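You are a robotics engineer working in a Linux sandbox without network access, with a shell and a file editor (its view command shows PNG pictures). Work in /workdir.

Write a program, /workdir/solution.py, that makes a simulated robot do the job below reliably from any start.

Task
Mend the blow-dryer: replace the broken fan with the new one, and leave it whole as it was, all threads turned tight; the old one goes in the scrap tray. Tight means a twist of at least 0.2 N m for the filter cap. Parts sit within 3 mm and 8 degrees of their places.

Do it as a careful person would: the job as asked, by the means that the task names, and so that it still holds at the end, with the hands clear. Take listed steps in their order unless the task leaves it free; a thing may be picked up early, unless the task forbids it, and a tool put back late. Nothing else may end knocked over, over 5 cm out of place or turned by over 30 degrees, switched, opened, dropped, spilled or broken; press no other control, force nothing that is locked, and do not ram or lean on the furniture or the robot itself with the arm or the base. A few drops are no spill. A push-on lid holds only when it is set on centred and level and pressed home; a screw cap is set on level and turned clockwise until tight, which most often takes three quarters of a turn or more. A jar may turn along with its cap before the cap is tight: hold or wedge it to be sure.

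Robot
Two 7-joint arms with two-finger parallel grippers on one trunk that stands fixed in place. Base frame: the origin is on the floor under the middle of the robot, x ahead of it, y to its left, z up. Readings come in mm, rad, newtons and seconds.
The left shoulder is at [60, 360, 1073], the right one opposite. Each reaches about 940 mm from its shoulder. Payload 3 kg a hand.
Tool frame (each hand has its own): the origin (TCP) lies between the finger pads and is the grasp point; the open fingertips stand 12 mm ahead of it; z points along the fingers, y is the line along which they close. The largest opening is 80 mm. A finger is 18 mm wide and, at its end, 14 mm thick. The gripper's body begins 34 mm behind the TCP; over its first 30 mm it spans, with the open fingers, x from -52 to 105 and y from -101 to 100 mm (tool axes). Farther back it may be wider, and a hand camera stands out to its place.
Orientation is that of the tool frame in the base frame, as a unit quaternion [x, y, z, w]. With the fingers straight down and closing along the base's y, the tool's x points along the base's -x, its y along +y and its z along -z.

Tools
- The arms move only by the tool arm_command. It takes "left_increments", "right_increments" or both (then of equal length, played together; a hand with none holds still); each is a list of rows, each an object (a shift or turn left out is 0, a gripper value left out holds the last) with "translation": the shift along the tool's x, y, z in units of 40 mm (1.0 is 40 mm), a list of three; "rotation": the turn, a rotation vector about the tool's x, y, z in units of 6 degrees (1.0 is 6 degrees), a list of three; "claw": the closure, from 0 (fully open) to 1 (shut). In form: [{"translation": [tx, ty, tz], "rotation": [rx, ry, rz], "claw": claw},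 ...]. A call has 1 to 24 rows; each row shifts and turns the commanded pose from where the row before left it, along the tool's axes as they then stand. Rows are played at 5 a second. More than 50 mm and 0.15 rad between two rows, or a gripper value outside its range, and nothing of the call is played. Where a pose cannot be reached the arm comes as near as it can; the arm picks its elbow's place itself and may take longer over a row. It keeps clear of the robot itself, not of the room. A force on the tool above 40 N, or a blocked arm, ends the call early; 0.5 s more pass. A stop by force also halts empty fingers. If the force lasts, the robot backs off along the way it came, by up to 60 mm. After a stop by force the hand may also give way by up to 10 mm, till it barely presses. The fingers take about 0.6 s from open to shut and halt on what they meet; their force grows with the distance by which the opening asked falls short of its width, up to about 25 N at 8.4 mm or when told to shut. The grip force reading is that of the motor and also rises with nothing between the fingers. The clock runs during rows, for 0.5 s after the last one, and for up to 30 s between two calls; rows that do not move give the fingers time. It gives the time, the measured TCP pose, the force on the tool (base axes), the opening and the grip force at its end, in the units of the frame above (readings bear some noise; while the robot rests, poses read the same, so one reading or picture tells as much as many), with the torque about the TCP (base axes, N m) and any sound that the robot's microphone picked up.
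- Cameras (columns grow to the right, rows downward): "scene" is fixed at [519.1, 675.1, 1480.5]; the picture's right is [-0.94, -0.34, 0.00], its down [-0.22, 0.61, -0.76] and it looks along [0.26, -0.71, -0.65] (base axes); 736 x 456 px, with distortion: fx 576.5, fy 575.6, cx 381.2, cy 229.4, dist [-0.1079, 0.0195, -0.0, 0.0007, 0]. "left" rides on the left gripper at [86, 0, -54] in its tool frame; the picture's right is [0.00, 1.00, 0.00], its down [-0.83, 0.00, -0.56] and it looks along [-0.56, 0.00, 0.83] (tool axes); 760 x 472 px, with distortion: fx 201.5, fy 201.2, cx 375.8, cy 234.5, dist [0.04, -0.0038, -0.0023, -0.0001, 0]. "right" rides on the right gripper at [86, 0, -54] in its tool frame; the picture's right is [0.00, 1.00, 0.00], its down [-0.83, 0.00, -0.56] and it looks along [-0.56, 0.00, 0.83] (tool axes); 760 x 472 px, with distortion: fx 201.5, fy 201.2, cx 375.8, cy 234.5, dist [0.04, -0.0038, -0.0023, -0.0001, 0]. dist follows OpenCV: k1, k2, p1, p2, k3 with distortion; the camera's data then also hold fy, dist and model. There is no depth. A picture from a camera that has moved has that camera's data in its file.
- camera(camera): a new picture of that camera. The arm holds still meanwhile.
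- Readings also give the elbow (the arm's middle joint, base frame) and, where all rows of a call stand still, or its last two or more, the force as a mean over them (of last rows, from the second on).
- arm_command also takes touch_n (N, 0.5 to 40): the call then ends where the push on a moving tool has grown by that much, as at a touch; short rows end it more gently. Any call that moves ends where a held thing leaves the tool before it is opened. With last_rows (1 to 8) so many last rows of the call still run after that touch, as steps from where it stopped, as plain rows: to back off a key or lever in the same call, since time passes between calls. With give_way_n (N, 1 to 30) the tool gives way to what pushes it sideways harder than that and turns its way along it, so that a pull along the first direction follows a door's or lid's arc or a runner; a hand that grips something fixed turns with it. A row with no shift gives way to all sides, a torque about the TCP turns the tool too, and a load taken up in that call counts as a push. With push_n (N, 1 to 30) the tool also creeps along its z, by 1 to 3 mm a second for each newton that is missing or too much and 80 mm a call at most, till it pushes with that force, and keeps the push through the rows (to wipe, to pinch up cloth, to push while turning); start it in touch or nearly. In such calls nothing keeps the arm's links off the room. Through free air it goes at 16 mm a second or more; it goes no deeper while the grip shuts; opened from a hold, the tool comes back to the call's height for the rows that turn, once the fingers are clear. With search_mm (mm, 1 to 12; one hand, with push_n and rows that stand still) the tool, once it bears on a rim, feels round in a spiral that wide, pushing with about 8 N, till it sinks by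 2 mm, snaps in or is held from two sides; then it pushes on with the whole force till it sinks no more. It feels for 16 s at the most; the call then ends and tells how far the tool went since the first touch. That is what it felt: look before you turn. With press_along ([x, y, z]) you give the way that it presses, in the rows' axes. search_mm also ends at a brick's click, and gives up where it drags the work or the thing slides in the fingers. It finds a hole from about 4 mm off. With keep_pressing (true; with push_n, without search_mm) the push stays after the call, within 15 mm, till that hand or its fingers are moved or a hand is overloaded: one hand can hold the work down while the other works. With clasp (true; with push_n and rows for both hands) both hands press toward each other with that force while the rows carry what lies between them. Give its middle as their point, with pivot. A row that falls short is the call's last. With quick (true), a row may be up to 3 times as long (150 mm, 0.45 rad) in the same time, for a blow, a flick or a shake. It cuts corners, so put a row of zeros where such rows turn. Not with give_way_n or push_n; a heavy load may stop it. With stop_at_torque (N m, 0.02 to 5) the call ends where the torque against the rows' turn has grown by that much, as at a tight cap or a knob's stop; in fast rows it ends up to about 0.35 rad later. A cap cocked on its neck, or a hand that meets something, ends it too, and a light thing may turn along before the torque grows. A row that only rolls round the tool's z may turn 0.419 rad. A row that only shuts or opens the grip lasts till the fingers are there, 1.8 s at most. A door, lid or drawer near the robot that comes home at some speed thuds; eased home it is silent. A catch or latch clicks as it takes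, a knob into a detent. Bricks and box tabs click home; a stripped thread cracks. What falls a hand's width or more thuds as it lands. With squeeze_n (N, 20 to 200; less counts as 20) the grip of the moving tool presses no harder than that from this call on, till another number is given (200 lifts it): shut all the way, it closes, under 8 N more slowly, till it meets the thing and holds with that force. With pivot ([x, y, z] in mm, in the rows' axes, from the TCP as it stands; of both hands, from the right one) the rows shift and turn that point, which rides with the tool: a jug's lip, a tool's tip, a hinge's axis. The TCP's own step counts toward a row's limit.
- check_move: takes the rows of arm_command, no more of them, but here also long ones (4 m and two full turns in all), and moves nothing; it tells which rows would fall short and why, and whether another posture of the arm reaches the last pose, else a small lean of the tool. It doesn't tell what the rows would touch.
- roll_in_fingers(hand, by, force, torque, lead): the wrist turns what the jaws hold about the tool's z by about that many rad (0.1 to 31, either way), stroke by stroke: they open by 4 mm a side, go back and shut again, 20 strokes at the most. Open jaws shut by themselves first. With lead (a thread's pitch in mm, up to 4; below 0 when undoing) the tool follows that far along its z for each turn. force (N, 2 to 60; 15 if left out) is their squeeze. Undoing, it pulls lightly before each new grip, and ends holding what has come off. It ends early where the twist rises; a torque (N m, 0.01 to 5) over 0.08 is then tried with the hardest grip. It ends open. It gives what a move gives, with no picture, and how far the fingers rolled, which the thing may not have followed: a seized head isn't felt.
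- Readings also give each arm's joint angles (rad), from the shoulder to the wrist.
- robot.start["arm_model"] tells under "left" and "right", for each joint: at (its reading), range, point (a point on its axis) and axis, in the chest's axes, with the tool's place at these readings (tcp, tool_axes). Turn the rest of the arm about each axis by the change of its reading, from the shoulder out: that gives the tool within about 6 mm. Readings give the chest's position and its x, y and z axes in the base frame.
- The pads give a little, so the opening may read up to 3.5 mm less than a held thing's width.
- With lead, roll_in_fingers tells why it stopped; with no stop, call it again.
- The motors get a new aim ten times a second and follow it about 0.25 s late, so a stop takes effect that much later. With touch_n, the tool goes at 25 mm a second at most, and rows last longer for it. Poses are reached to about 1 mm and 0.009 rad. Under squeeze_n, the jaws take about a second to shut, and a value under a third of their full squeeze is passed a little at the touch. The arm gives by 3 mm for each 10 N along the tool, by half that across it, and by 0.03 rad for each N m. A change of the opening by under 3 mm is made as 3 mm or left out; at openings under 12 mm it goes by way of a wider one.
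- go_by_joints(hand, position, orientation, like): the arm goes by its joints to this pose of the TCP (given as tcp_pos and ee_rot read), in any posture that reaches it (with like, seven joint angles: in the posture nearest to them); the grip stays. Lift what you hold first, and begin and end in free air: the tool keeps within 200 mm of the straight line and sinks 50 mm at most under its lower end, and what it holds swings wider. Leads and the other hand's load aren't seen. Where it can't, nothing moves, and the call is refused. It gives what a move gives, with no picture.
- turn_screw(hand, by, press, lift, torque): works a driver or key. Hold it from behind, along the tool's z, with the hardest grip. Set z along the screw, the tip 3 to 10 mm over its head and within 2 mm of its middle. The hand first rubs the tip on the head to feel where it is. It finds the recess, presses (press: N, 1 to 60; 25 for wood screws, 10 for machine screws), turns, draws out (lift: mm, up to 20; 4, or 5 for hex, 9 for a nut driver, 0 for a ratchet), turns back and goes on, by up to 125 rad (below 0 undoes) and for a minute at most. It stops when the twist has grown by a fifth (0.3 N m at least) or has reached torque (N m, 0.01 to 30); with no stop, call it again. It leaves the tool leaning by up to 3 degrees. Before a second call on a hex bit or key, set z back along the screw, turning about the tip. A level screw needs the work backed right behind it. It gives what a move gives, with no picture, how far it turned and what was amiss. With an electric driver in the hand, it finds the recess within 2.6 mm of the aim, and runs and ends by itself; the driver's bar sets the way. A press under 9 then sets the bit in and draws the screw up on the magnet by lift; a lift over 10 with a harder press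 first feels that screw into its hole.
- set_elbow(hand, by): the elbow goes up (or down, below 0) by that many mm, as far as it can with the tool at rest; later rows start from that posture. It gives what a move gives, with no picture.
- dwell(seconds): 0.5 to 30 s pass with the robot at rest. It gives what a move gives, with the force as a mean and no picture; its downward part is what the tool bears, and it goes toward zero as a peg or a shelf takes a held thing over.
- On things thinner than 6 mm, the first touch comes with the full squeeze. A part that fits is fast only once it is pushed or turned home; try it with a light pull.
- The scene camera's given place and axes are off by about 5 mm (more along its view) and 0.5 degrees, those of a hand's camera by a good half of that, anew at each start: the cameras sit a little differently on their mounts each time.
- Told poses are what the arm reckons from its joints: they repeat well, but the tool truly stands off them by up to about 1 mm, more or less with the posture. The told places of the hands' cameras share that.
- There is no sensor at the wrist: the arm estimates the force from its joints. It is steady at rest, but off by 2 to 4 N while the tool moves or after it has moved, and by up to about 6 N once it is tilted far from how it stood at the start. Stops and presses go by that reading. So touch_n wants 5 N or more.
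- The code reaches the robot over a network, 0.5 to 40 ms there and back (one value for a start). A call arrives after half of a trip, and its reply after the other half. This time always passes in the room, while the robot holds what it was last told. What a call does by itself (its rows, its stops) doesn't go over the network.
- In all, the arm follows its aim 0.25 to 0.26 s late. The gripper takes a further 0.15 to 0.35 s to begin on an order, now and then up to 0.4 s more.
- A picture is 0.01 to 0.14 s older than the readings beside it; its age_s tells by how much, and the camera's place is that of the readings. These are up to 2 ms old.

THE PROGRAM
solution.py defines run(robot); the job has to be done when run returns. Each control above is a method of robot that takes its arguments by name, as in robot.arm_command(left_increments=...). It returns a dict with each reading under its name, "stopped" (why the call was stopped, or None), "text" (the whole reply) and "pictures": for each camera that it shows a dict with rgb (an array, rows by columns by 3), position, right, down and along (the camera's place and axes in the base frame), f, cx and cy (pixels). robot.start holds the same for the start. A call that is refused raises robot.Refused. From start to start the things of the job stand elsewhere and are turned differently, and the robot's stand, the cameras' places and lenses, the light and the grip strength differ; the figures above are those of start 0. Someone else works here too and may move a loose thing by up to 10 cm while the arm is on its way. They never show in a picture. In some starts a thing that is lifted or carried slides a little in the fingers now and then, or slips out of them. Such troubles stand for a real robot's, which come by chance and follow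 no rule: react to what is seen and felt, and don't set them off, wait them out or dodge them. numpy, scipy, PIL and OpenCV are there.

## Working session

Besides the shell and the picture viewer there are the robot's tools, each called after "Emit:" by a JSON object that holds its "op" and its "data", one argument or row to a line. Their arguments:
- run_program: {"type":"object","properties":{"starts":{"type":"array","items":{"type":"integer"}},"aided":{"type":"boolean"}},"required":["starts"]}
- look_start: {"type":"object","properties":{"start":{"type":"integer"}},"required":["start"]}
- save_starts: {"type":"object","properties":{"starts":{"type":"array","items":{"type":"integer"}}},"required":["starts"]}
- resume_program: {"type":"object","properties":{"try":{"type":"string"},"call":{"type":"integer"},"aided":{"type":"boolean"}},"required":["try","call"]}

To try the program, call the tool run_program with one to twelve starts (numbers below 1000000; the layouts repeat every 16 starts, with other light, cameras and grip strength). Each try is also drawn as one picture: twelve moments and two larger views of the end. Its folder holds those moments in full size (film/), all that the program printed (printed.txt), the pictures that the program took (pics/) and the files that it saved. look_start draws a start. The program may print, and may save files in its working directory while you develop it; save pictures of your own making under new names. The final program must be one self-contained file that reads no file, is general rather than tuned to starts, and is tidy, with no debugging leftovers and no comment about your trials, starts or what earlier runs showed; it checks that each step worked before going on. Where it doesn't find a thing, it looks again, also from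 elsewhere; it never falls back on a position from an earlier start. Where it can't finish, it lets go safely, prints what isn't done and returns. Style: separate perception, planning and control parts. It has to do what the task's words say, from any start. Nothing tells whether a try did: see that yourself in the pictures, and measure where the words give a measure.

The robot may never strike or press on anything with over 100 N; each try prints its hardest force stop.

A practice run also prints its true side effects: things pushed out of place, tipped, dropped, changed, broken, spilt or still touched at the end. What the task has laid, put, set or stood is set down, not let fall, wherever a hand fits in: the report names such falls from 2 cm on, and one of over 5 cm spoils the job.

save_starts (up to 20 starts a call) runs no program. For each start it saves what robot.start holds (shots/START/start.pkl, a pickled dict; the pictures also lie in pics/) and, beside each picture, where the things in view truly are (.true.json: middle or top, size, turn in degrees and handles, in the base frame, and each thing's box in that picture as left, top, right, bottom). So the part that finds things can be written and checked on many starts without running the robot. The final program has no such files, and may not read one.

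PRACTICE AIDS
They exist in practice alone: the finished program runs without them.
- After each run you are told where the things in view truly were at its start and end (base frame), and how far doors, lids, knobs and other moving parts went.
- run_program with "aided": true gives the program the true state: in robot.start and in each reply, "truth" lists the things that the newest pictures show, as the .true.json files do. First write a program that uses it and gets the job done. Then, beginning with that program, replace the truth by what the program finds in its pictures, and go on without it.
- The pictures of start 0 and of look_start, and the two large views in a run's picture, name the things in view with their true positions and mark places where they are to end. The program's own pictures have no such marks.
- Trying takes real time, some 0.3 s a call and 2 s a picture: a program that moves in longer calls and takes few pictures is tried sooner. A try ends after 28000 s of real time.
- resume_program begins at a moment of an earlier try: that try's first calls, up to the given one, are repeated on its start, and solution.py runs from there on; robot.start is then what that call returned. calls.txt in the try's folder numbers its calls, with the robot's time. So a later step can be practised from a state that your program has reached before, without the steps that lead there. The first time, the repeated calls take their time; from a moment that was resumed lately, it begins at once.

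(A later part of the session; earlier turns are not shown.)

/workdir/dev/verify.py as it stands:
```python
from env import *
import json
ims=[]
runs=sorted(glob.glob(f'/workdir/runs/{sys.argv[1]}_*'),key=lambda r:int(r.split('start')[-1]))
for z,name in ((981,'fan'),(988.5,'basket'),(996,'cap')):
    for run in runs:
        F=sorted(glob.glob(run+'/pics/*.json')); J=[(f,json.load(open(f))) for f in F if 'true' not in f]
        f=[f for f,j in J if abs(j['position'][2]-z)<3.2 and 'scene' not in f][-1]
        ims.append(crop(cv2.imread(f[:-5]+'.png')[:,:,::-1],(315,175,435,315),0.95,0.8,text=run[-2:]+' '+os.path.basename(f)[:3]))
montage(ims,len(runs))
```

View /workdir/dev/v.png

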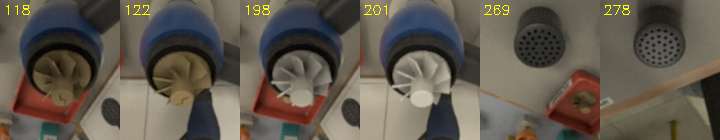

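Emit:
{"op": "run_program", "data": {
  "starts": [135,136,137,138,139,140,141,142,143,144,145,146]
}}

```text
start 135: the program ran to its end; ended at 435 s after 257 calls; force stops 0; side effects: none; picture: runs/054_start135/film.png
truly, at the start (base frame, mm): lint basket middle [728.0, 12.0, 883.0], turned -25.0 degrees; new fan middle [739.0, 185.0, 752.0], turned -92.0 degrees; filter cap middle [728.0, 12.0, 884.0], turned -25.0 degrees; scrap tray top [758.0, -118.0, 744.0], turned -90.0 degrees; little funnel middle [703.0, -216.0, 762.0], turned -90.0 degrees; square lotion bottle middle [708.0, -283.0, 779.0], turned -82.0 degrees; little pot middle [613.0, -256.0, 753.0], turned -90.0 degrees; square shampoo bottle middle [788.0, -216.0, 779.0], turned -82.0 degrees; square spray bottle middle [788.0, -283.0, 779.0], turned -82.0 degrees; little pot middle [613.0, -336.0, 753.0], turned -90.0 degrees; scrap tray middle [758.0, -118.0, 753.0], turned -90.0 degrees; blow-dryer body middle [750.0, 58.0, 813.0], turned -25.0 degrees; kit caddy middle [738.0, -421.0, 754.0], turned -90.0 degrees; capacitor middle [588.0, 335.0, 750.0], turned -90.0 degrees; cord inlet middle [596.0, 255.0, 750.0], turned -90.0 degrees; switch block middle [596.0, 407.0, 750.0], turned -90.0 degrees
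truly, at the end (base frame, mm): lint basket middle [728.0, 13.0, 883.0], turned -25.0 degrees; filter cap middle [728.0, 13.0, 884.0], turned -26.0 degrees; broken fan middle [755.0, -118.0, 756.0], turned -115.0 degrees; scrap tray top [759.0, -118.0, 744.0], turned -90.0 degrees; capacitor middle [588.0, 335.0, 750.0], turned -90.0 degrees; little pot middle [613.0, -336.0, 753.0], turned -90.0 degrees; cord inlet middle [596.0, 255.0, 750.0], turned -90.0 degrees; little pot middle [613.0, -256.0, 753.0], turned -90.0 degrees; pot lid middle [613.0, -506.0, 746.0], turned -90.0 degrees; cold shot button middle [666.0, 406.0, 750.0], turned -90.0 degrees; square lotion bottle middle [708.0, -283.0, 779.0], turned -82.0 degrees; bottom shell middle [690.0, 493.0, 771.0], turned -90.0 degrees; kit caddy middle [738.0, -421.0, 754.0], turned -90.0 degrees; little funnel middle [703.0, -216.0, 762.0], turned -90.0 degrees; top shell middle [730.0, 298.0, 763.0], turned -90.0 degrees; bottle cap middle [708.0, -556.0, 748.0], turned -90.0 degrees
Trying again, because the new fan has slid in the fingers.
The blow-dryer is mended.

start 136: the program ran to its end; ended at 386 s after 222 calls; force stops 0; side effects: none; picture: runs/054_start136/film.png
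truly, at the start (base frame, mm): new fan middle [618.0, 129.0, 752.0], turned -77.0 degrees; filter cap middle [728.0, 12.0, 884.0], turned -25.0 degrees; scrap tray top [758.0, -118.0, 744.0], turned -90.0 degrees; little pot middle [613.0, -256.0, 753.0], turned -90.0 degrees; cord inlet middle [596.0, 255.0, 750.0], turned -90.0 degrees; little funnel middle [703.0, -216.0, 762.0], turned -90.0 degrees; little pot middle [613.0, -336.0, 753.0], turned -90.0 degrees; square lotion bottle middle [708.0, -283.0, 779.0], turned -82.0 degrees; capacitor middle [588.0, 335.0, 750.0], turned -90.0 degrees; blow-dryer body middle [750.0, 58.0, 813.0], turned -25.0 degrees; square shampoo bottle middle [788.0, -216.0, 779.0], turned -82.0 degrees; square spray bottle middle [788.0, -283.0, 779.0], turned -82.0 degrees; scrap tray middle [758.0, -118.0, 753.0], turned -90.0 degrees; switch block middle [596.0, 407.0, 750.0], turned -90.0 degrees; top shell middle [730.0, 298.0, 763.0], turned -90.0 degrees
truly, at the end (base frame, mm): lint basket middle [728.0, 12.0, 883.0], turned -24.0 degrees; filter cap middle [728.0, 13.0, 884.0], turned -27.0 degrees; broken fan middle [753.0, -118.0, 756.0], turned -114.0 degrees; scrap tray top [758.0, -119.0, 744.0], turned -90.0 degrees; capacitor middle [588.0, 335.0, 750.0], turned -90.0 degrees; little pot middle [613.0, -336.0, 753.0], turned -90.0 degrees; cord inlet middle [596.0, 255.0, 750.0], turned -90.0 degrees; little pot middle [613.0, -256.0, 753.0], turned -90.0 degrees; pot lid middle [613.0, -506.0, 746.0], turned -90.0 degrees; cold shot button middle [666.0, 406.0, 750.0], turned -90.0 degrees; square lotion bottle middle [708.0, -283.0, 779.0], turned -82.0 degrees; bottom shell middle [690.0, 493.0, 771.0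], turned -90.0 degrees; kit caddy middle [738.0, -421.0, 754.0], turned -90.0 degrees; little funnel middle [703.0, -216.0, 762.0], turned -90.0 degrees; top shell middle [730.0, 298.0, 763.0], turned -90.0 degrees; bottle cap middle [708.0, -556.0, 748.0], turned -90.0 degrees
The blow-dryer is mended.

start 137: the program ran to its end; ended at 383 s after 214 calls; force stops 0; side effects: none; picture: runs/054_start137/film.png
truly, at the start (base frame, mm): new fan middle [645.0, 60.0, 752.0], turned -91.0 degrees; filter cap middle [728.0, 12.0, 884.0], turned -25.0 degrees; scrap tray top [758.0, -118.0, 744.0], turned -90.0 degrees; little pot middle [613.0, -256.0, 753.0], turned -90.0 degrees; little pot middle [613.0, -336.0, 753.0], turned -90.0 degrees; little funnel middle [703.0, -216.0, 762.0], turned -90.0 degrees; square lotion bottle middle [708.0, -283.0, 779.0], turned -82.0 degrees; cord inlet middle [596.0, 255.0, 750.0], turned -90.0 degrees; square shampoo bottle middle [788.0, -216.0, 779.0], turned -82.0 degrees; square spray bottle middle [788.0, -283.0, 779.0], turned -82.0 degrees; blow-dryer body middle [750.0, 58.0, 813.0], turned -25.0 degrees; scrap tray middle [758.0, -118.0, 753.0], turned -90.0 degrees; capacitor middle [588.0, 335.0, 750.0], turned -90.0 degrees; pot lid middle [613.0, -506.0, 746.0], turned -90.0 degrees; kit caddy middle [738.0, -421.0, 754.0], turned -90.0 degrees
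truly, at the end (base frame, mm): lint basket middle [729.0, 13.0, 883.0], turned -25.0 degrees; filter cap middle [728.0, 13.0, 884.0], turned -26.0 degrees; broken fan middle [749.0, -116.0, 756.0], turned -107.0 degrees; scrap tray top [758.0, -118.0, 744.0], turned -90.0 degrees; capacitor middle [588.0, 335.0, 750.0], turned -90.0 degrees; little pot middle [613.0, -336.0, 753.0], turned -90.0 degrees; cord inlet middle [596.0, 255.0, 750.0], turned -90.0 degrees; little pot middle [613.0, -256.0, 753.0], turned -90.0 degrees; cold shot button middle [666.0, 406.0, 750.0], turned -90.0 degrees; pot lid middle [613.0, -506.0, 746.0], turned -90.0 degrees; square lotion bottle middle [708.0, -283.0, 779.0], turned -82.0 degrees; bottom shell middle [690.0, 493.0, 771.0], turned -90.0 degrees; kit caddy middle [738.0, -421.0, 754.0], turned -90.0 degrees; little funnel middle [703.0, -216.0, 762.0], turned -90.0 degrees; top shell middle [730.0, 298.0, 763.0], turned -90.0 degrees; bottle cap middle [708.0, -556.0, 748.0], turned -90.0 degrees
The blow-dryer is mended.

start 138: the program ran to its end; ended at 405 s after 224 calls; force stops 0; side effects: none; picture: runs/054_start138/film.png
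truly, at the start (base frame, mm): lint basket middle [778.0, -88.0, 883.0], turned -25.0 degrees; new fan middle [687.0, -10.0, 752.0], turned -83.0 degrees; filter cap middle [778.0, -88.0, 884.0], turned -25.0 degrees; scrap tray top [808.0, -218.0, 744.0], turned -90.0 degrees; cord inlet middle [646.0, 155.0, 750.0], turned -90.0 degrees; capacitor middle [638.0, 235.0, 750.0], turned -90.0 degrees; little pot middle [663.0, -356.0, 753.0], turned -90.0 degrees; switch block middle [646.0, 306.0, 750.0], turned -90.0 degrees; little funnel middle [753.0, -316.0, 762.0], turned -90.0 degrees; little pot middle [663.0, -436.0, 753.0], turned -90.0 degrees; cold shot button middle [716.0, 306.0, 750.0], turned -90.0 degrees; square lotion bottle middle [758.0, -383.0, 779.0], turned -82.0 degrees; blow-dryer body middle [800.0, -42.0, 813.0], turned -25.0 degrees; top shell middle [780.0, 198.0, 763.0], turned -90.0 degrees; scrap tray middle [808.0, -218.0, 753.0], turned -90.0 degrees; square shampoo bottle middle [838.0, -316.0, 779.0], turned -82.0 degrees
truly, at the end (base frame, mm): lint basket middle [778.0, -89.0, 883.0], turned -25.0 degrees; new fan middle [778.0, -89.0, 883.0], turned -94.0 degrees; filter cap middle [778.0, -89.0, 884.0], turned 154.0 degrees; broken fan middle [801.0, -218.0, 756.0], turned -104.0 degrees; scrap tray top [808.0, -218.0, 744.0], turned -90.0 degrees; switch block middle [646.0, 306.0, 750.0], turned -90.0 degrees; little pot middle [663.0, -356.0, 753.0], turned -90.0 degrees; little pot middle [663.0, -436.0, 753.0], turned -90.0 degrees; capacitor middle [638.0, 235.0, 750.0], turned -90.0 degrees; cold shot button middle [716.0, 306.0, 750.0], turned -90.0 degrees; square lotion bottle middle [758.0, -383.0, 779.0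], turned -82.0 degrees; little funnel middle [753.0, -316.0, 762.0], turned -90.0 degrees; bottom shell middle [740.0, 393.0, 771.0], turned -90.0 degrees; cord inlet middle [646.0, 155.0, 750.0], turned -90.0 degrees; mouth grille middle [732.0, 520.0, 761.0], turned 0.0 degrees; pot lid middle [663.0, -606.0, 746.0], turned -90.0 degrees
The blow-dryer is mended.

start 139: the program ran to its end; ended at 612 s after 320 calls; force stops 0; side effects: none; picture: runs/054_start139/film.png
truly, at the start (base frame, mm): new fan middle [670.0, 233.0, 752.0], turned -92.0 degrees; filter cap middle [728.0, 62.0, 884.0], turned -25.0 degrees; scrap tray top [614.0, 75.0, 744.0], turned -7.0 degrees; little funnel middle [703.0, -166.0, 762.0], turned -90.0 degrees; square lotion bottle middle [708.0, -233.0, 779.0], turned -82.0 degrees; little pot middle [613.0, -206.0, 753.0], turned -90.0 degrees; square shampoo bottle middle [788.0, -166.0, 779.0], turned -82.0 degrees; blow-dryer body middle [750.0, 108.0, 813.0], turned -25.0 degrees; cord inlet middle [596.0, 305.0, 750.0], turned -90.0 degrees; square spray bottle middle [788.0, -233.0, 779.0], turned -82.0 degrees; little pot middle [613.0, -286.0, 753.0], turned -90.0 degrees; capacitor middle [588.0, 385.0, 750.0], turned -90.0 degrees; scrap tray middle [614.0, 75.0, 753.0], turned -7.0 degrees; switch block middle [596.0, 457.0, 750.0], turned -90.0 degrees; kit caddy middle [738.0, -371.0, 754.0], turned -90.0 degrees; cold shot button middle [666.0, 456.0, 750.0], turned -90.0 degrees
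truly, at the end (base frame, mm): lint basket middle [728.0, 62.0, 883.0], turned -169.0 degrees; filter cap middle [728.0, 62.0, 884.0], turned -28.0 degrees; broken fan middle [613.0, 78.0, 756.0], turned -95.0 degrees; scrap tray top [615.0, 81.0, 744.0], turned -6.0 degrees; capacitor middle [588.0, 385.0, 750.0], turned -90.0 degrees; cord inlet middle [596.0, 305.0, 750.0], turned -90.0 degrees; switch block middle [596.0, 457.0, 750.0], turned -90.0 degrees; pot lid middle [613.0, -456.0, 746.0], turned -90.0 degrees; little pot middle [613.0, -286.0, 753.0], turned -90.0 degrees; cold shot button middle [666.0, 456.0, 750.0], turned -90.0 degrees; little pot middle [613.0, -206.0, 753.0], turned -90.0 degrees; square lotion bottle middle [708.0, -233.0, 779.0], turned -82.0 degrees; kit caddy middle [738.0, -371.0, 754.0], turned -90.0 degrees; top shell middle [730.0, 348.0, 763.0], turned -90.0 degrees; bottle cap middle [708.0, -506.0, 748.0], turned -90.0 degrees; bottom shell middle [690.0, 543.0, 771.0], turned -90.0 degrees
Trying again, because the lint basket slipped out of the fingers.
The blow-dryer is mended.

start 140: the program ran to its end; ended at 381 s after 210 calls; force stops 0; side effects: none; picture: runs/054_start140/film.png
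truly, at the start (base frame, mm): new fan middle [631.0, 63.0, 752.0], turned -57.0 degrees; filter cap middle [778.0, 62.0, 884.0], turned -25.0 degrees; scrap tray top [808.0, -68.0, 744.0], turned -90.0 degrees; little pot middle [663.0, -206.0, 753.0], turned -90.0 degrees; little pot middle [663.0, -286.0, 753.0], turned -90.0 degrees; little funnel middle [753.0, -166.0, 762.0], turned -90.0 degrees; square lotion bottle middle [758.0, -233.0, 779.0], turned -82.0 degrees; square shampoo bottle middle [838.0, -166.0, 779.0], turned -82.0 degrees; square spray bottle middle [838.0, -233.0, 779.0], turned -82.0 degrees; cord inlet middle [646.0, 305.0, 750.0], turned -90.0 degrees; pot lid middle [663.0, -456.0, 746.0], turned -90.0 degrees; capacitor middle [638.0, 385.0, 750.0], turned -90.0 degrees; kit caddy middle [788.0, -371.0, 754.0], turned -90.0 degrees; scrap tray middle [808.0, -68.0, 753.0], turned -90.0 degrees; blow-dryer body middle [800.0, 108.0, 813.0], turned -25.0 degrees; switch block middle [646.0, 456.0, 750.0], turned -90.0 degrees
truly, at the end (base frame, mm): lint basket middle [779.0, 62.0, 883.0], turned -26.0 degrees; filter cap middle [779.0, 62.0, 884.0], turned -27.0 degrees; broken fan middle [805.0, -69.0, 756.0], turned -113.0 degrees; scrap tray top [811.0, -68.0, 744.0], turned -90.0 degrees; capacitor middle [638.0, 385.0, 750.0], turned -90.0 degrees; cord inlet middle [646.0, 305.0, 750.0], turned -90.0 degrees; switch block middle [646.0, 456.0, 750.0], turned -90.0 degrees; pot lid middle [663.0, -456.0, 746.0], turned -90.0 degrees; little pot middle [663.0, -286.0, 753.0], turned -90.0 degrees; cold shot button middle [716.0, 456.0, 750.0], turned -90.0 degrees; little pot middle [663.0, -206.0, 753.0], turned -90.0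 degrees; square lotion bottle middle [758.0, -233.0, 779.0], turned -82.0 degrees; kit caddy middle [788.0, -371.0, 754.0], turned -90.0 degrees; bottle cap middle [758.0, -506.0, 748.0], turned -90.0 degrees; bottom shell middle [740.0, 543.0, 771.0], turned -90.0 degrees; top shell middle [780.0, 348.0, 763.0], turned -90.0 degrees
The blow-dryer is mended.

start 141: the program ran to its end; ended at 383 s after 210 calls; force stops 0; side effects: none; picture: runs/054_start141/film.png
truly, at the start (base frame, mm): new fan middle [708.0, 249.0, 752.0], turned -74.0 degrees; filter cap middle [778.0, 112.0, 884.0], turned -25.0 degrees; scrap tray top [808.0, -18.0, 744.0], turned -90.0 degrees; square lotion bottle middle [758.0, -183.0, 779.0], turned -82.0 degrees; little funnel middle [753.0, -116.0, 762.0], turned -90.0 degrees; little pot middle [663.0, -236.0, 753.0], turned -90.0 degrees; little pot middle [663.0, -156.0, 753.0], turned -90.0 degrees; square spray bottle middle [838.0, -183.0, 779.0], turned -82.0 degrees; square shampoo bottle middle [838.0, -116.0, 779.0], turned -82.0 degrees; capacitor middle [638.0, 435.0, 750.0], turned -90.0 degrees; cord inlet middle [646.0, 355.0, 750.0], turned -90.0 degrees; kit caddy middle [788.0, -321.0, 754.0], turned -90.0 degrees; switch block middle [646.0, 506.0, 750.0], turned -90.0 degrees; pot lid middle [663.0, -406.0, 746.0], turned -90.0 degrees
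truly, at the end (base frame, mm): lint basket middle [778.0, 113.0, 883.0], turned -23.0 degrees; filter cap middle [778.0, 113.0, 884.0], turned -26.0 degrees; broken fan middle [791.0, -36.0, 756.0], turned -77.0 degrees; scrap tray top [809.0, -18.0, 744.0], turned -90.0 degrees; cord inlet middle [646.0, 355.0, 750.0], turned -90.0 degrees; capacitor middle [638.0, 435.0, 750.0], turned -90.0 degrees; pot lid middle [663.0, -406.0, 746.0], turned -90.0 degrees; switch block middle [646.0, 506.0, 750.0], turned -90.0 degrees; little pot middle [663.0, -236.0, 753.0], turned -90.0 degrees; cold shot button middle [716.0, 506.0, 750.0], turned -90.0 degrees; bottle cap middle [758.0, -456.0, 748.0], turned -90.0 degrees; little pot middle [663.0, -156.0, 753.0], turned -90.0 degrees; kit caddy middle [788.0, -321.0, 754.0], turned -90.0 degrees; top shell middle [780.0, 398.0, 763.0], turned -90.0 degrees; square lotion bottle middle [758.0, -183.0, 779.0], turned -82.0 degrees
The blow-dryer is mended.

start 142: the program ran to its end; ended at 378 s after 205 calls; force stops 0; side effects: none; picture: runs/054_start142/film.png
truly, at the start (base frame, mm): lint basket middle [778.0, 12.0, 883.0], turned -25.0 degrees; new fan middle [689.0, 122.0, 752.0], turned -81.0 degrees; filter cap middle [778.0, 12.0, 884.0], turned -25.0 degrees; scrap tray top [808.0, -118.0, 744.0], turned -90.0 degrees; little pot middle [663.0, -256.0, 753.0], turned -90.0 degrees; little funnel middle [753.0, -216.0, 762.0], turned -90.0 degrees; square lotion bottle middle [758.0, -283.0, 779.0], turned -82.0 degrees; little pot middle [663.0, -336.0, 753.0], turned -90.0 degrees; square shampoo bottle middle [838.0, -216.0, 779.0], turned -82.0 degrees; square spray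 bottle middle [838.0, -283.0, 779.0], turned -82.0 degrees; scrap tray middle [808.0, -118.0, 753.0], turned -90.0 degrees; kit caddy middle [788.0, -421.0, 754.0], turned -90.0 degrees; blow-dryer body middle [800.0, 58.0, 813.0], turned -25.0 degrees; cord inlet middle [646.0, 255.0, 750.0], turned -90.0 degrees; pot lid middle [663.0, -506.0, 746.0], turned -90.0 degrees; capacitor middle [638.0, 335.0, 750.0], turned -90.0 degrees
truly, at the end (base frame, mm): lint basket middle [778.0, 13.0, 883.0], turned -24.0 degrees; filter cap middle [779.0, 12.0, 884.0], turned -27.0 degrees; broken fan middle [801.0, -117.0, 756.0], turned -105.0 degrees; scrap tray top [809.0, -118.0, 744.0], turned -90.0 degrees; capacitor middle [638.0, 335.0, 750.0], turned -90.0 degrees; switch block middle [646.0, 406.0, 750.0], turned -90.0 degrees; little pot middle [663.0, -336.0, 753.0], turned -90.0 degrees; cord inlet middle [646.0, 255.0, 750.0], turned -90.0 degrees; little pot middle [663.0, -256.0, 753.0], turned -90.0 degrees; pot lid middle [663.0, -506.0, 746.0], turned -90.0 degrees; cold shot button middle [716.0, 406.0, 750.0], turned -90.0 degrees; square lotion bottle middle [758.0, -283.0, 779.0], turned -82.0 degrees; bottom shell middle [740.0, 493.0, 771.0], turned -90.0 degrees; little funnel middle [753.0, -216.0, 762.0], turned -90.0 degrees; kit caddy middle [788.0, -421.0, 754.0], turned -90.0 degrees; top shell middle [780.0, 298.0, 763.0], turned -90.0 degrees
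The blow-dryer is mended.

start 143: the program ran to its end; ended at 391 s after 221 calls; force stops 0; side effects: none; picture: runs/054_start143/film.png
truly, at the start (base frame, mm): lint basket middle [728.0, 112.0, 883.0], turned -25.0 degrees; new fan middle [574.0, 157.0, 752.0], turned -127.0 degrees; filter cap middle [728.0, 112.0, 884.0], turned -25.0 degrees; scrap tray top [758.0, -18.0, 744.0], turned -90.0 degrees; square lotion bottle middle [708.0, -183.0, 779.0], turned -82.0 degrees; little pot middle [613.0, -156.0, 753.0], turned -90.0 degrees; little pot middle [613.0, -236.0, 753.0], turned -90.0 degrees; little funnel middle [703.0, -116.0, 762.0], turned -90.0 degrees; square spray bottle middle [788.0, -183.0, 779.0], turned -82.0 degrees; square shampoo bottle middle [788.0, -116.0, 779.0], turned -82.0 degrees; kit caddy middle [738.0, -321.0, 754.0], turned -90.0 degrees; pot lid middle [613.0, -406.0, 746.0], turned -90.0 degrees; cord inlet middle [596.0, 355.0, 750.0], turned -90.0 degrees; capacitor middle [588.0, 435.0, 750.0], turned -90.0 degrees; scrap tray middle [758.0, -18.0, 753.0], turned -90.0 degrees; switch block middle [596.0, 507.0, 750.0], turned -90.0 degrees
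truly, at the end (base frame, mm): lint basket middle [729.0, 112.0, 883.0], turned -23.0 degrees; filter cap middle [728.0, 112.0, 884.0], turned -27.0 degrees; broken fan middle [759.0, -19.0, 756.0], turned -115.0 degrees; scrap tray top [759.0, -18.0, 744.0], turned -90.0 degrees; cord inlet middle [596.0, 355.0, 750.0], turned -90.0 degrees; capacitor middle [588.0, 435.0, 750.0], turned -90.0 degrees; pot lid middle [613.0, -406.0, 746.0], turned -90.0 degrees; little pot middle [613.0, -236.0, 753.0], turned -90.0 degrees; cold shot button middle [666.0, 506.0, 750.0], turned -90.0 degrees; bottle cap middle [708.0, -456.0, 748.0], turned -90.0 degrees; kit caddy middle [738.0, -321.0, 754.0], turned -90.0 degrees; little pot middle [613.0, -156.0, 753.0], turned -90.0 degrees; top shell middle [730.0, 398.0, 763.0], turned -90.0 degrees; square lotion bottle middle [708.0, -183.0, 779.0], turned -82.0 degrees; bottom shell middle [690.0, 593.0, 771.0], turned -90.0 degrees; blow-dryer body middle [750.0, 158.0, 813.0], turned -25.0 degrees
The blow-dryer is mended.

start 144: the program ran to its end; ended at 706 s after 307 calls; force stops 0; side effects: none; picture: runs/054_start144/film.png
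truly, at the start (base frame, mm): new fan middle [661.0, 149.0, 752.0], turned -91.0 degrees; filter cap middle [778.0, 112.0, 884.0], turned -25.0 degrees; scrap tray top [808.0, -18.0, 744.0], turned -90.0 degrees; capacitor middle [638.0, 435.0, 750.0], turned -90.0 degrees; cord inlet middle [646.0, 355.0, 750.0], turned -90.0 degrees; switch block middle [646.0, 506.0, 750.0], turned -90.0 degrees; cold shot button middle [716.0, 506.0, 750.0], turned -90.0 degrees; little pot middle [663.0, -156.0, 753.0], turned -90.0 degrees; top shell middle [780.0, 398.0, 763.0], turned -90.0 degrees; little pot middle [663.0, -236.0, 753.0], turned -90.0 degrees; little funnel middle [753.0, -116.0, 762.0], turned -90.0 degrees; square lotion bottle middle [758.0, -183.0, 779.0], turned -82.0 degrees; bottom shell middle [740.0, 593.0, 771.0], turned -90.0 degrees; blow-dryer body middle [800.0, 158.0, 813.0], turned -25.0 degrees; square shampoo bottle middle [838.0, -116.0, 779.0], turned -82.0 degrees
truly, at the end (base frame, mm): lint basket middle [778.0, 112.0, 883.0], turned -23.0 degrees; filter cap middle [778.0, 112.0, 884.0], turned 48.0 degrees; broken fan middle [806.0, -21.0, 756.0], turned -25.0 degrees; scrap tray top [809.0, -18.0, 744.0], turned -90.0 degrees; capacitor middle [638.0, 435.0, 750.0], turned -90.0 degrees; cord inlet middle [646.0, 355.0, 750.0], turned -90.0 degrees; pot lid middle [663.0, -406.0, 746.0], turned -90.0 degrees; little pot middle [663.0, -236.0, 753.0], turned -90.0 degrees; cold shot button middle [716.0, 506.0, 750.0], turned -90.0 degrees; bottle cap middle [758.0, -456.0, 748.0], turned -90.0 degrees; little pot middle [663.0, -156.0, 753.0], turned -90.0 degrees; kit caddy middle [788.0, -321.0, 754.0], turned -90.0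 degrees; top shell middle [780.0, 398.0, 763.0], turned -90.0 degrees; square lotion bottle middle [758.0, -183.0, 779.0], turned -82.0 degrees
Trying again, because the filter cap slipped out of the fingers.
Trying again, because the filter cap slipped out of the fingers.
Trying again, because the new fan has slid in the fingers.
The blow-dryer is mended.

start 145: the program ran to its end; ended at 396 s after 213 calls; force stops 0; side effects: none; picture: runs/054_start145/film.png
truly, at the start (base frame, mm): new fan middle [709.0, 174.0, 752.0], turned -117.0 degrees; filter cap middle [728.0, 12.0, 884.0], turned -25.0 degrees; scrap tray top [758.0, -118.0, 744.0], turned -90.0 degrees; little pot middle [613.0, -256.0, 753.0], turned -90.0 degrees; little pot middle [613.0, -336.0, 753.0], turned -90.0 degrees; little funnel middle [703.0, -216.0, 762.0], turned -90.0 degrees; square lotion bottle middle [708.0, -283.0, 779.0], turned -82.0 degrees; capacitor middle [588.0, 335.0, 750.0], turned -90.0 degrees; cord inlet middle [596.0, 255.0, 750.0], turned -90.0 degrees; switch block middle [596.0, 407.0, 750.0], turned -90.0 degrees; top shell middle [730.0, 298.0, 763.0], turned -90.0 degrees; cold shot button middle [666.0, 407.0, 750.0], turned -90.0 degrees; square shampoo bottle middle [788.0, -216.0, 779.0], turned -82.0 degrees; square spray bottle middle [788.0, -283.0, 779.0], turned -82.0 degrees; bottom shell middle [690.0, 493.0, 771.0], turned -90.0 degrees; scrap tray middle [758.0, -118.0, 753.0], turned -90.0 degrees
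truly, at the end (base frame, mm): lint basket middle [728.0, 12.0, 883.0], turned -25.0 degrees; filter cap middle [728.0, 13.0, 884.0], turned -29.0 degrees; broken fan middle [756.0, -118.0, 756.0], turned -125.0 degrees; scrap tray top [759.0, -118.0, 744.0], turned -90.0 degrees; capacitor middle [588.0, 335.0, 750.0], turned -90.0 degrees; little pot middle [613.0, -336.0, 753.0], turned -90.0 degrees; cord inlet middle [596.0, 255.0, 750.0], turned -90.0 degrees; little pot middle [613.0, -256.0, 753.0], turned -90.0 degrees; pot lid middle [613.0, -506.0, 746.0], turned -90.0 degrees; cold shot button middle [666.0, 407.0, 750.0], turned -90.0 degrees; square lotion bottle middle [708.0, -283.0, 779.0], turned -82.0 degrees; bottom shell middle [690.0, 493.0, 771.0], turned -90.0 degrees; little funnel middle [703.0, -216.0, 762.0], turned -90.0 degrees; kit caddy middle [738.0, -421.0, 754.0], turned -90.0 degrees; top shell middle [730.0, 298.0, 763.0], turned -90.0 degrees; bottle cap middle [708.0, -556.0, 748.0], turned -90.0 degrees
The blow-dryer is mended.

start 146: the program ran to its end; ended at 382 s after 205 calls; force stops 0; side effects: none; picture: runs/054_start146/film.png
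truly, at the start (base frame, mm): new fan middle [791.0, 227.0, 752.0], turned -83.0 degrees; filter cap middle [728.0, 62.0, 884.0], turned -25.0 degrees; scrap tray top [758.0, -68.0, 744.0], turned -90.0 degrees; square lotion bottle middle [708.0, -233.0, 779.0], turned -82.0 degrees; little funnel middle [703.0, -166.0, 762.0], turned -90.0 degrees; square spray bottle middle [788.0, -233.0, 779.0], turned -82.0 degrees; little pot middle [613.0, -206.0, 753.0], turned -90.0 degrees; square shampoo bottle middle [788.0, -166.0, 779.0], turned -82.0 degrees; little pot middle [613.0, -286.0, 753.0], turned -90.0 degrees; kit caddy middle [738.0, -371.0, 754.0], turned -90.0 degrees; cord inlet middle [596.0, 305.0, 750.0], turned -90.0 degrees; capacitor middle [588.0, 385.0, 750.0], turned -90.0 degrees; scrap tray middle [758.0, -68.0, 753.0], turned -90.0 degrees; travel kit leaflet middle [935.0, -371.0, 873.0], turned -90.0 degrees; pot lid middle [613.0, -456.0, 746.0], turned -90.0 degrees; switch block middle [596.0, 457.0, 750.0], turned -90.0 degrees
truly, at the end (base frame, mm): lint basket middle [728.0, 62.0, 883.0], turned -24.0 degrees; filter cap middle [729.0, 62.0, 884.0], turned -24.0 degrees; broken fan middle [756.0, -69.0, 756.0], turned -116.0 degrees; scrap tray top [759.0, -68.0, 744.0], turned -90.0 degrees; capacitor middle [588.0, 385.0, 750.0], turned -90.0 degrees; cord inlet middle [596.0, 305.0, 750.0], turned -90.0 degrees; pot lid middle [613.0, -456.0, 746.0], turned -90.0 degrees; little pot middle [613.0, -286.0, 753.0], turned -90.0 degrees; cold shot button middle [666.0, 456.0, 750.0], turned -90.0 degrees; little pot middle [613.0, -206.0, 753.0], turned -90.0 degrees; square lotion bottle middle [708.0, -233.0, 779.0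], turned -82.0 degrees; kit caddy middle [738.0, -371.0, 754.0], turned -90.0 degrees; top shell middle [730.0, 348.0, 763.0], turned -90.0 degrees; bottle cap middle [708.0, -506.0, 748.0], turned -90.0 degrees; bottom shell middle [690.0, 543.0, 771.0], turned -90.0 degrees; little funnel middle [703.0, -166.0, 762.0], turned -90.0 degrees
The blow-dryer is mended.
```

```bash
cd /workdir; cd dev; python verify.py 054; cd ..; cmp solution.py dev/clean_v6.py && echo same; grep -n -i -E "open\(['\"]|pickle|truth|imwrite|import os|start [0-9]|trial run|debug|TODO" solution.py; grep -n "#" solution.py | grep -v -- "-----"; grep -n "print(" solution.py
```

```text
same
146:# Perception
330:# Edges of things round their z axis: kind, radius, height or heights over the foot, and the change going outward.
590:# The parts that can be stood up after a fall: their contours, and the lightness that tells top from open end.
592:# Tilts and yaws of such a part, either end up: standing, lying, and propped against something.
719:# Planning
726:# Over the bench: here a hand passes over everything, even with a part that has slid down in its fingers.
731:# The gripper's body, its camera and the forearm's end, as corners in the tool frame.
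1099:# Control
1297:# The job
1303:# How far above its seat a part is still clear of the dryer, and below what height it counts as gone in.
1376:    # Moving about
1403:    # Looking
1506:    # Taking and setting down
1630:    # The steps
1330:                print(f"Could not {words}, because {trouble}.")
1334:        print(f"Not done: {'; '.join(undone)}." if undone else "The blow-dryer is mended.")
1342:                    print(f"Trying again, because {trouble}.")
1374:                print(f"The {hand.side} hand could not be cleared, because {trouble}.")
```

View /workdir/dev/v.png

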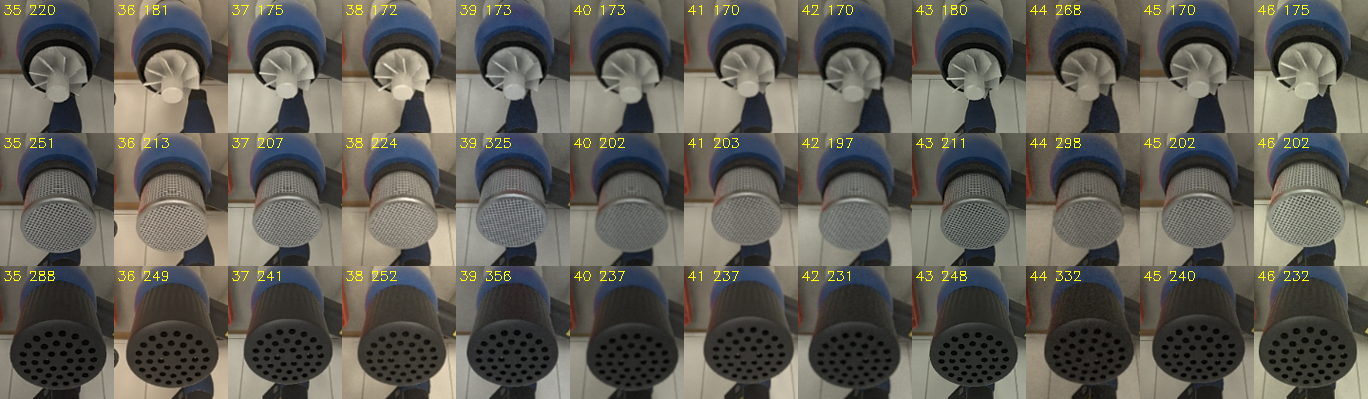

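View /workdir/runs/054_start144/film.png

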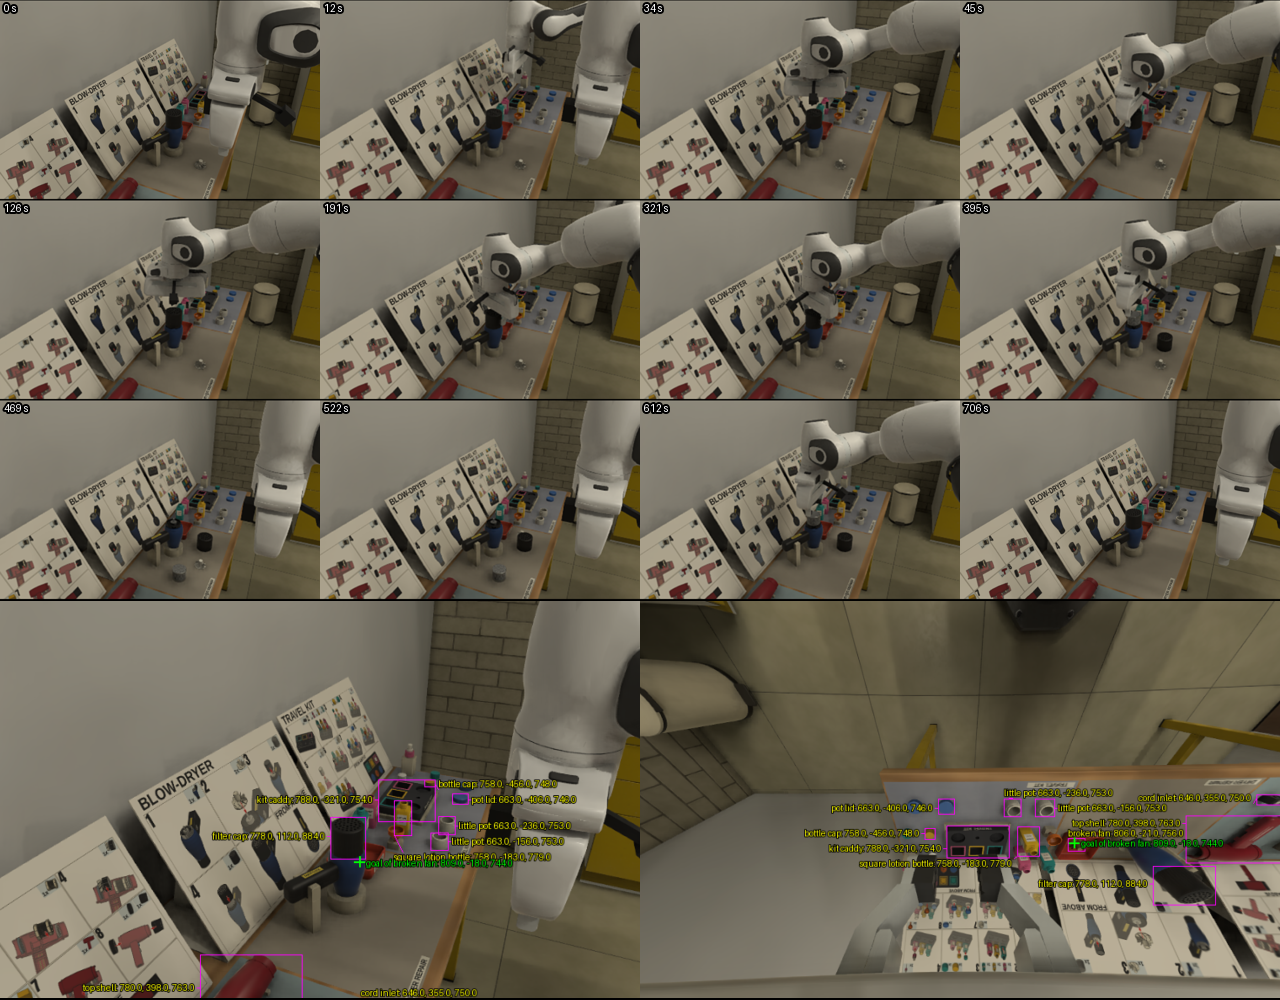

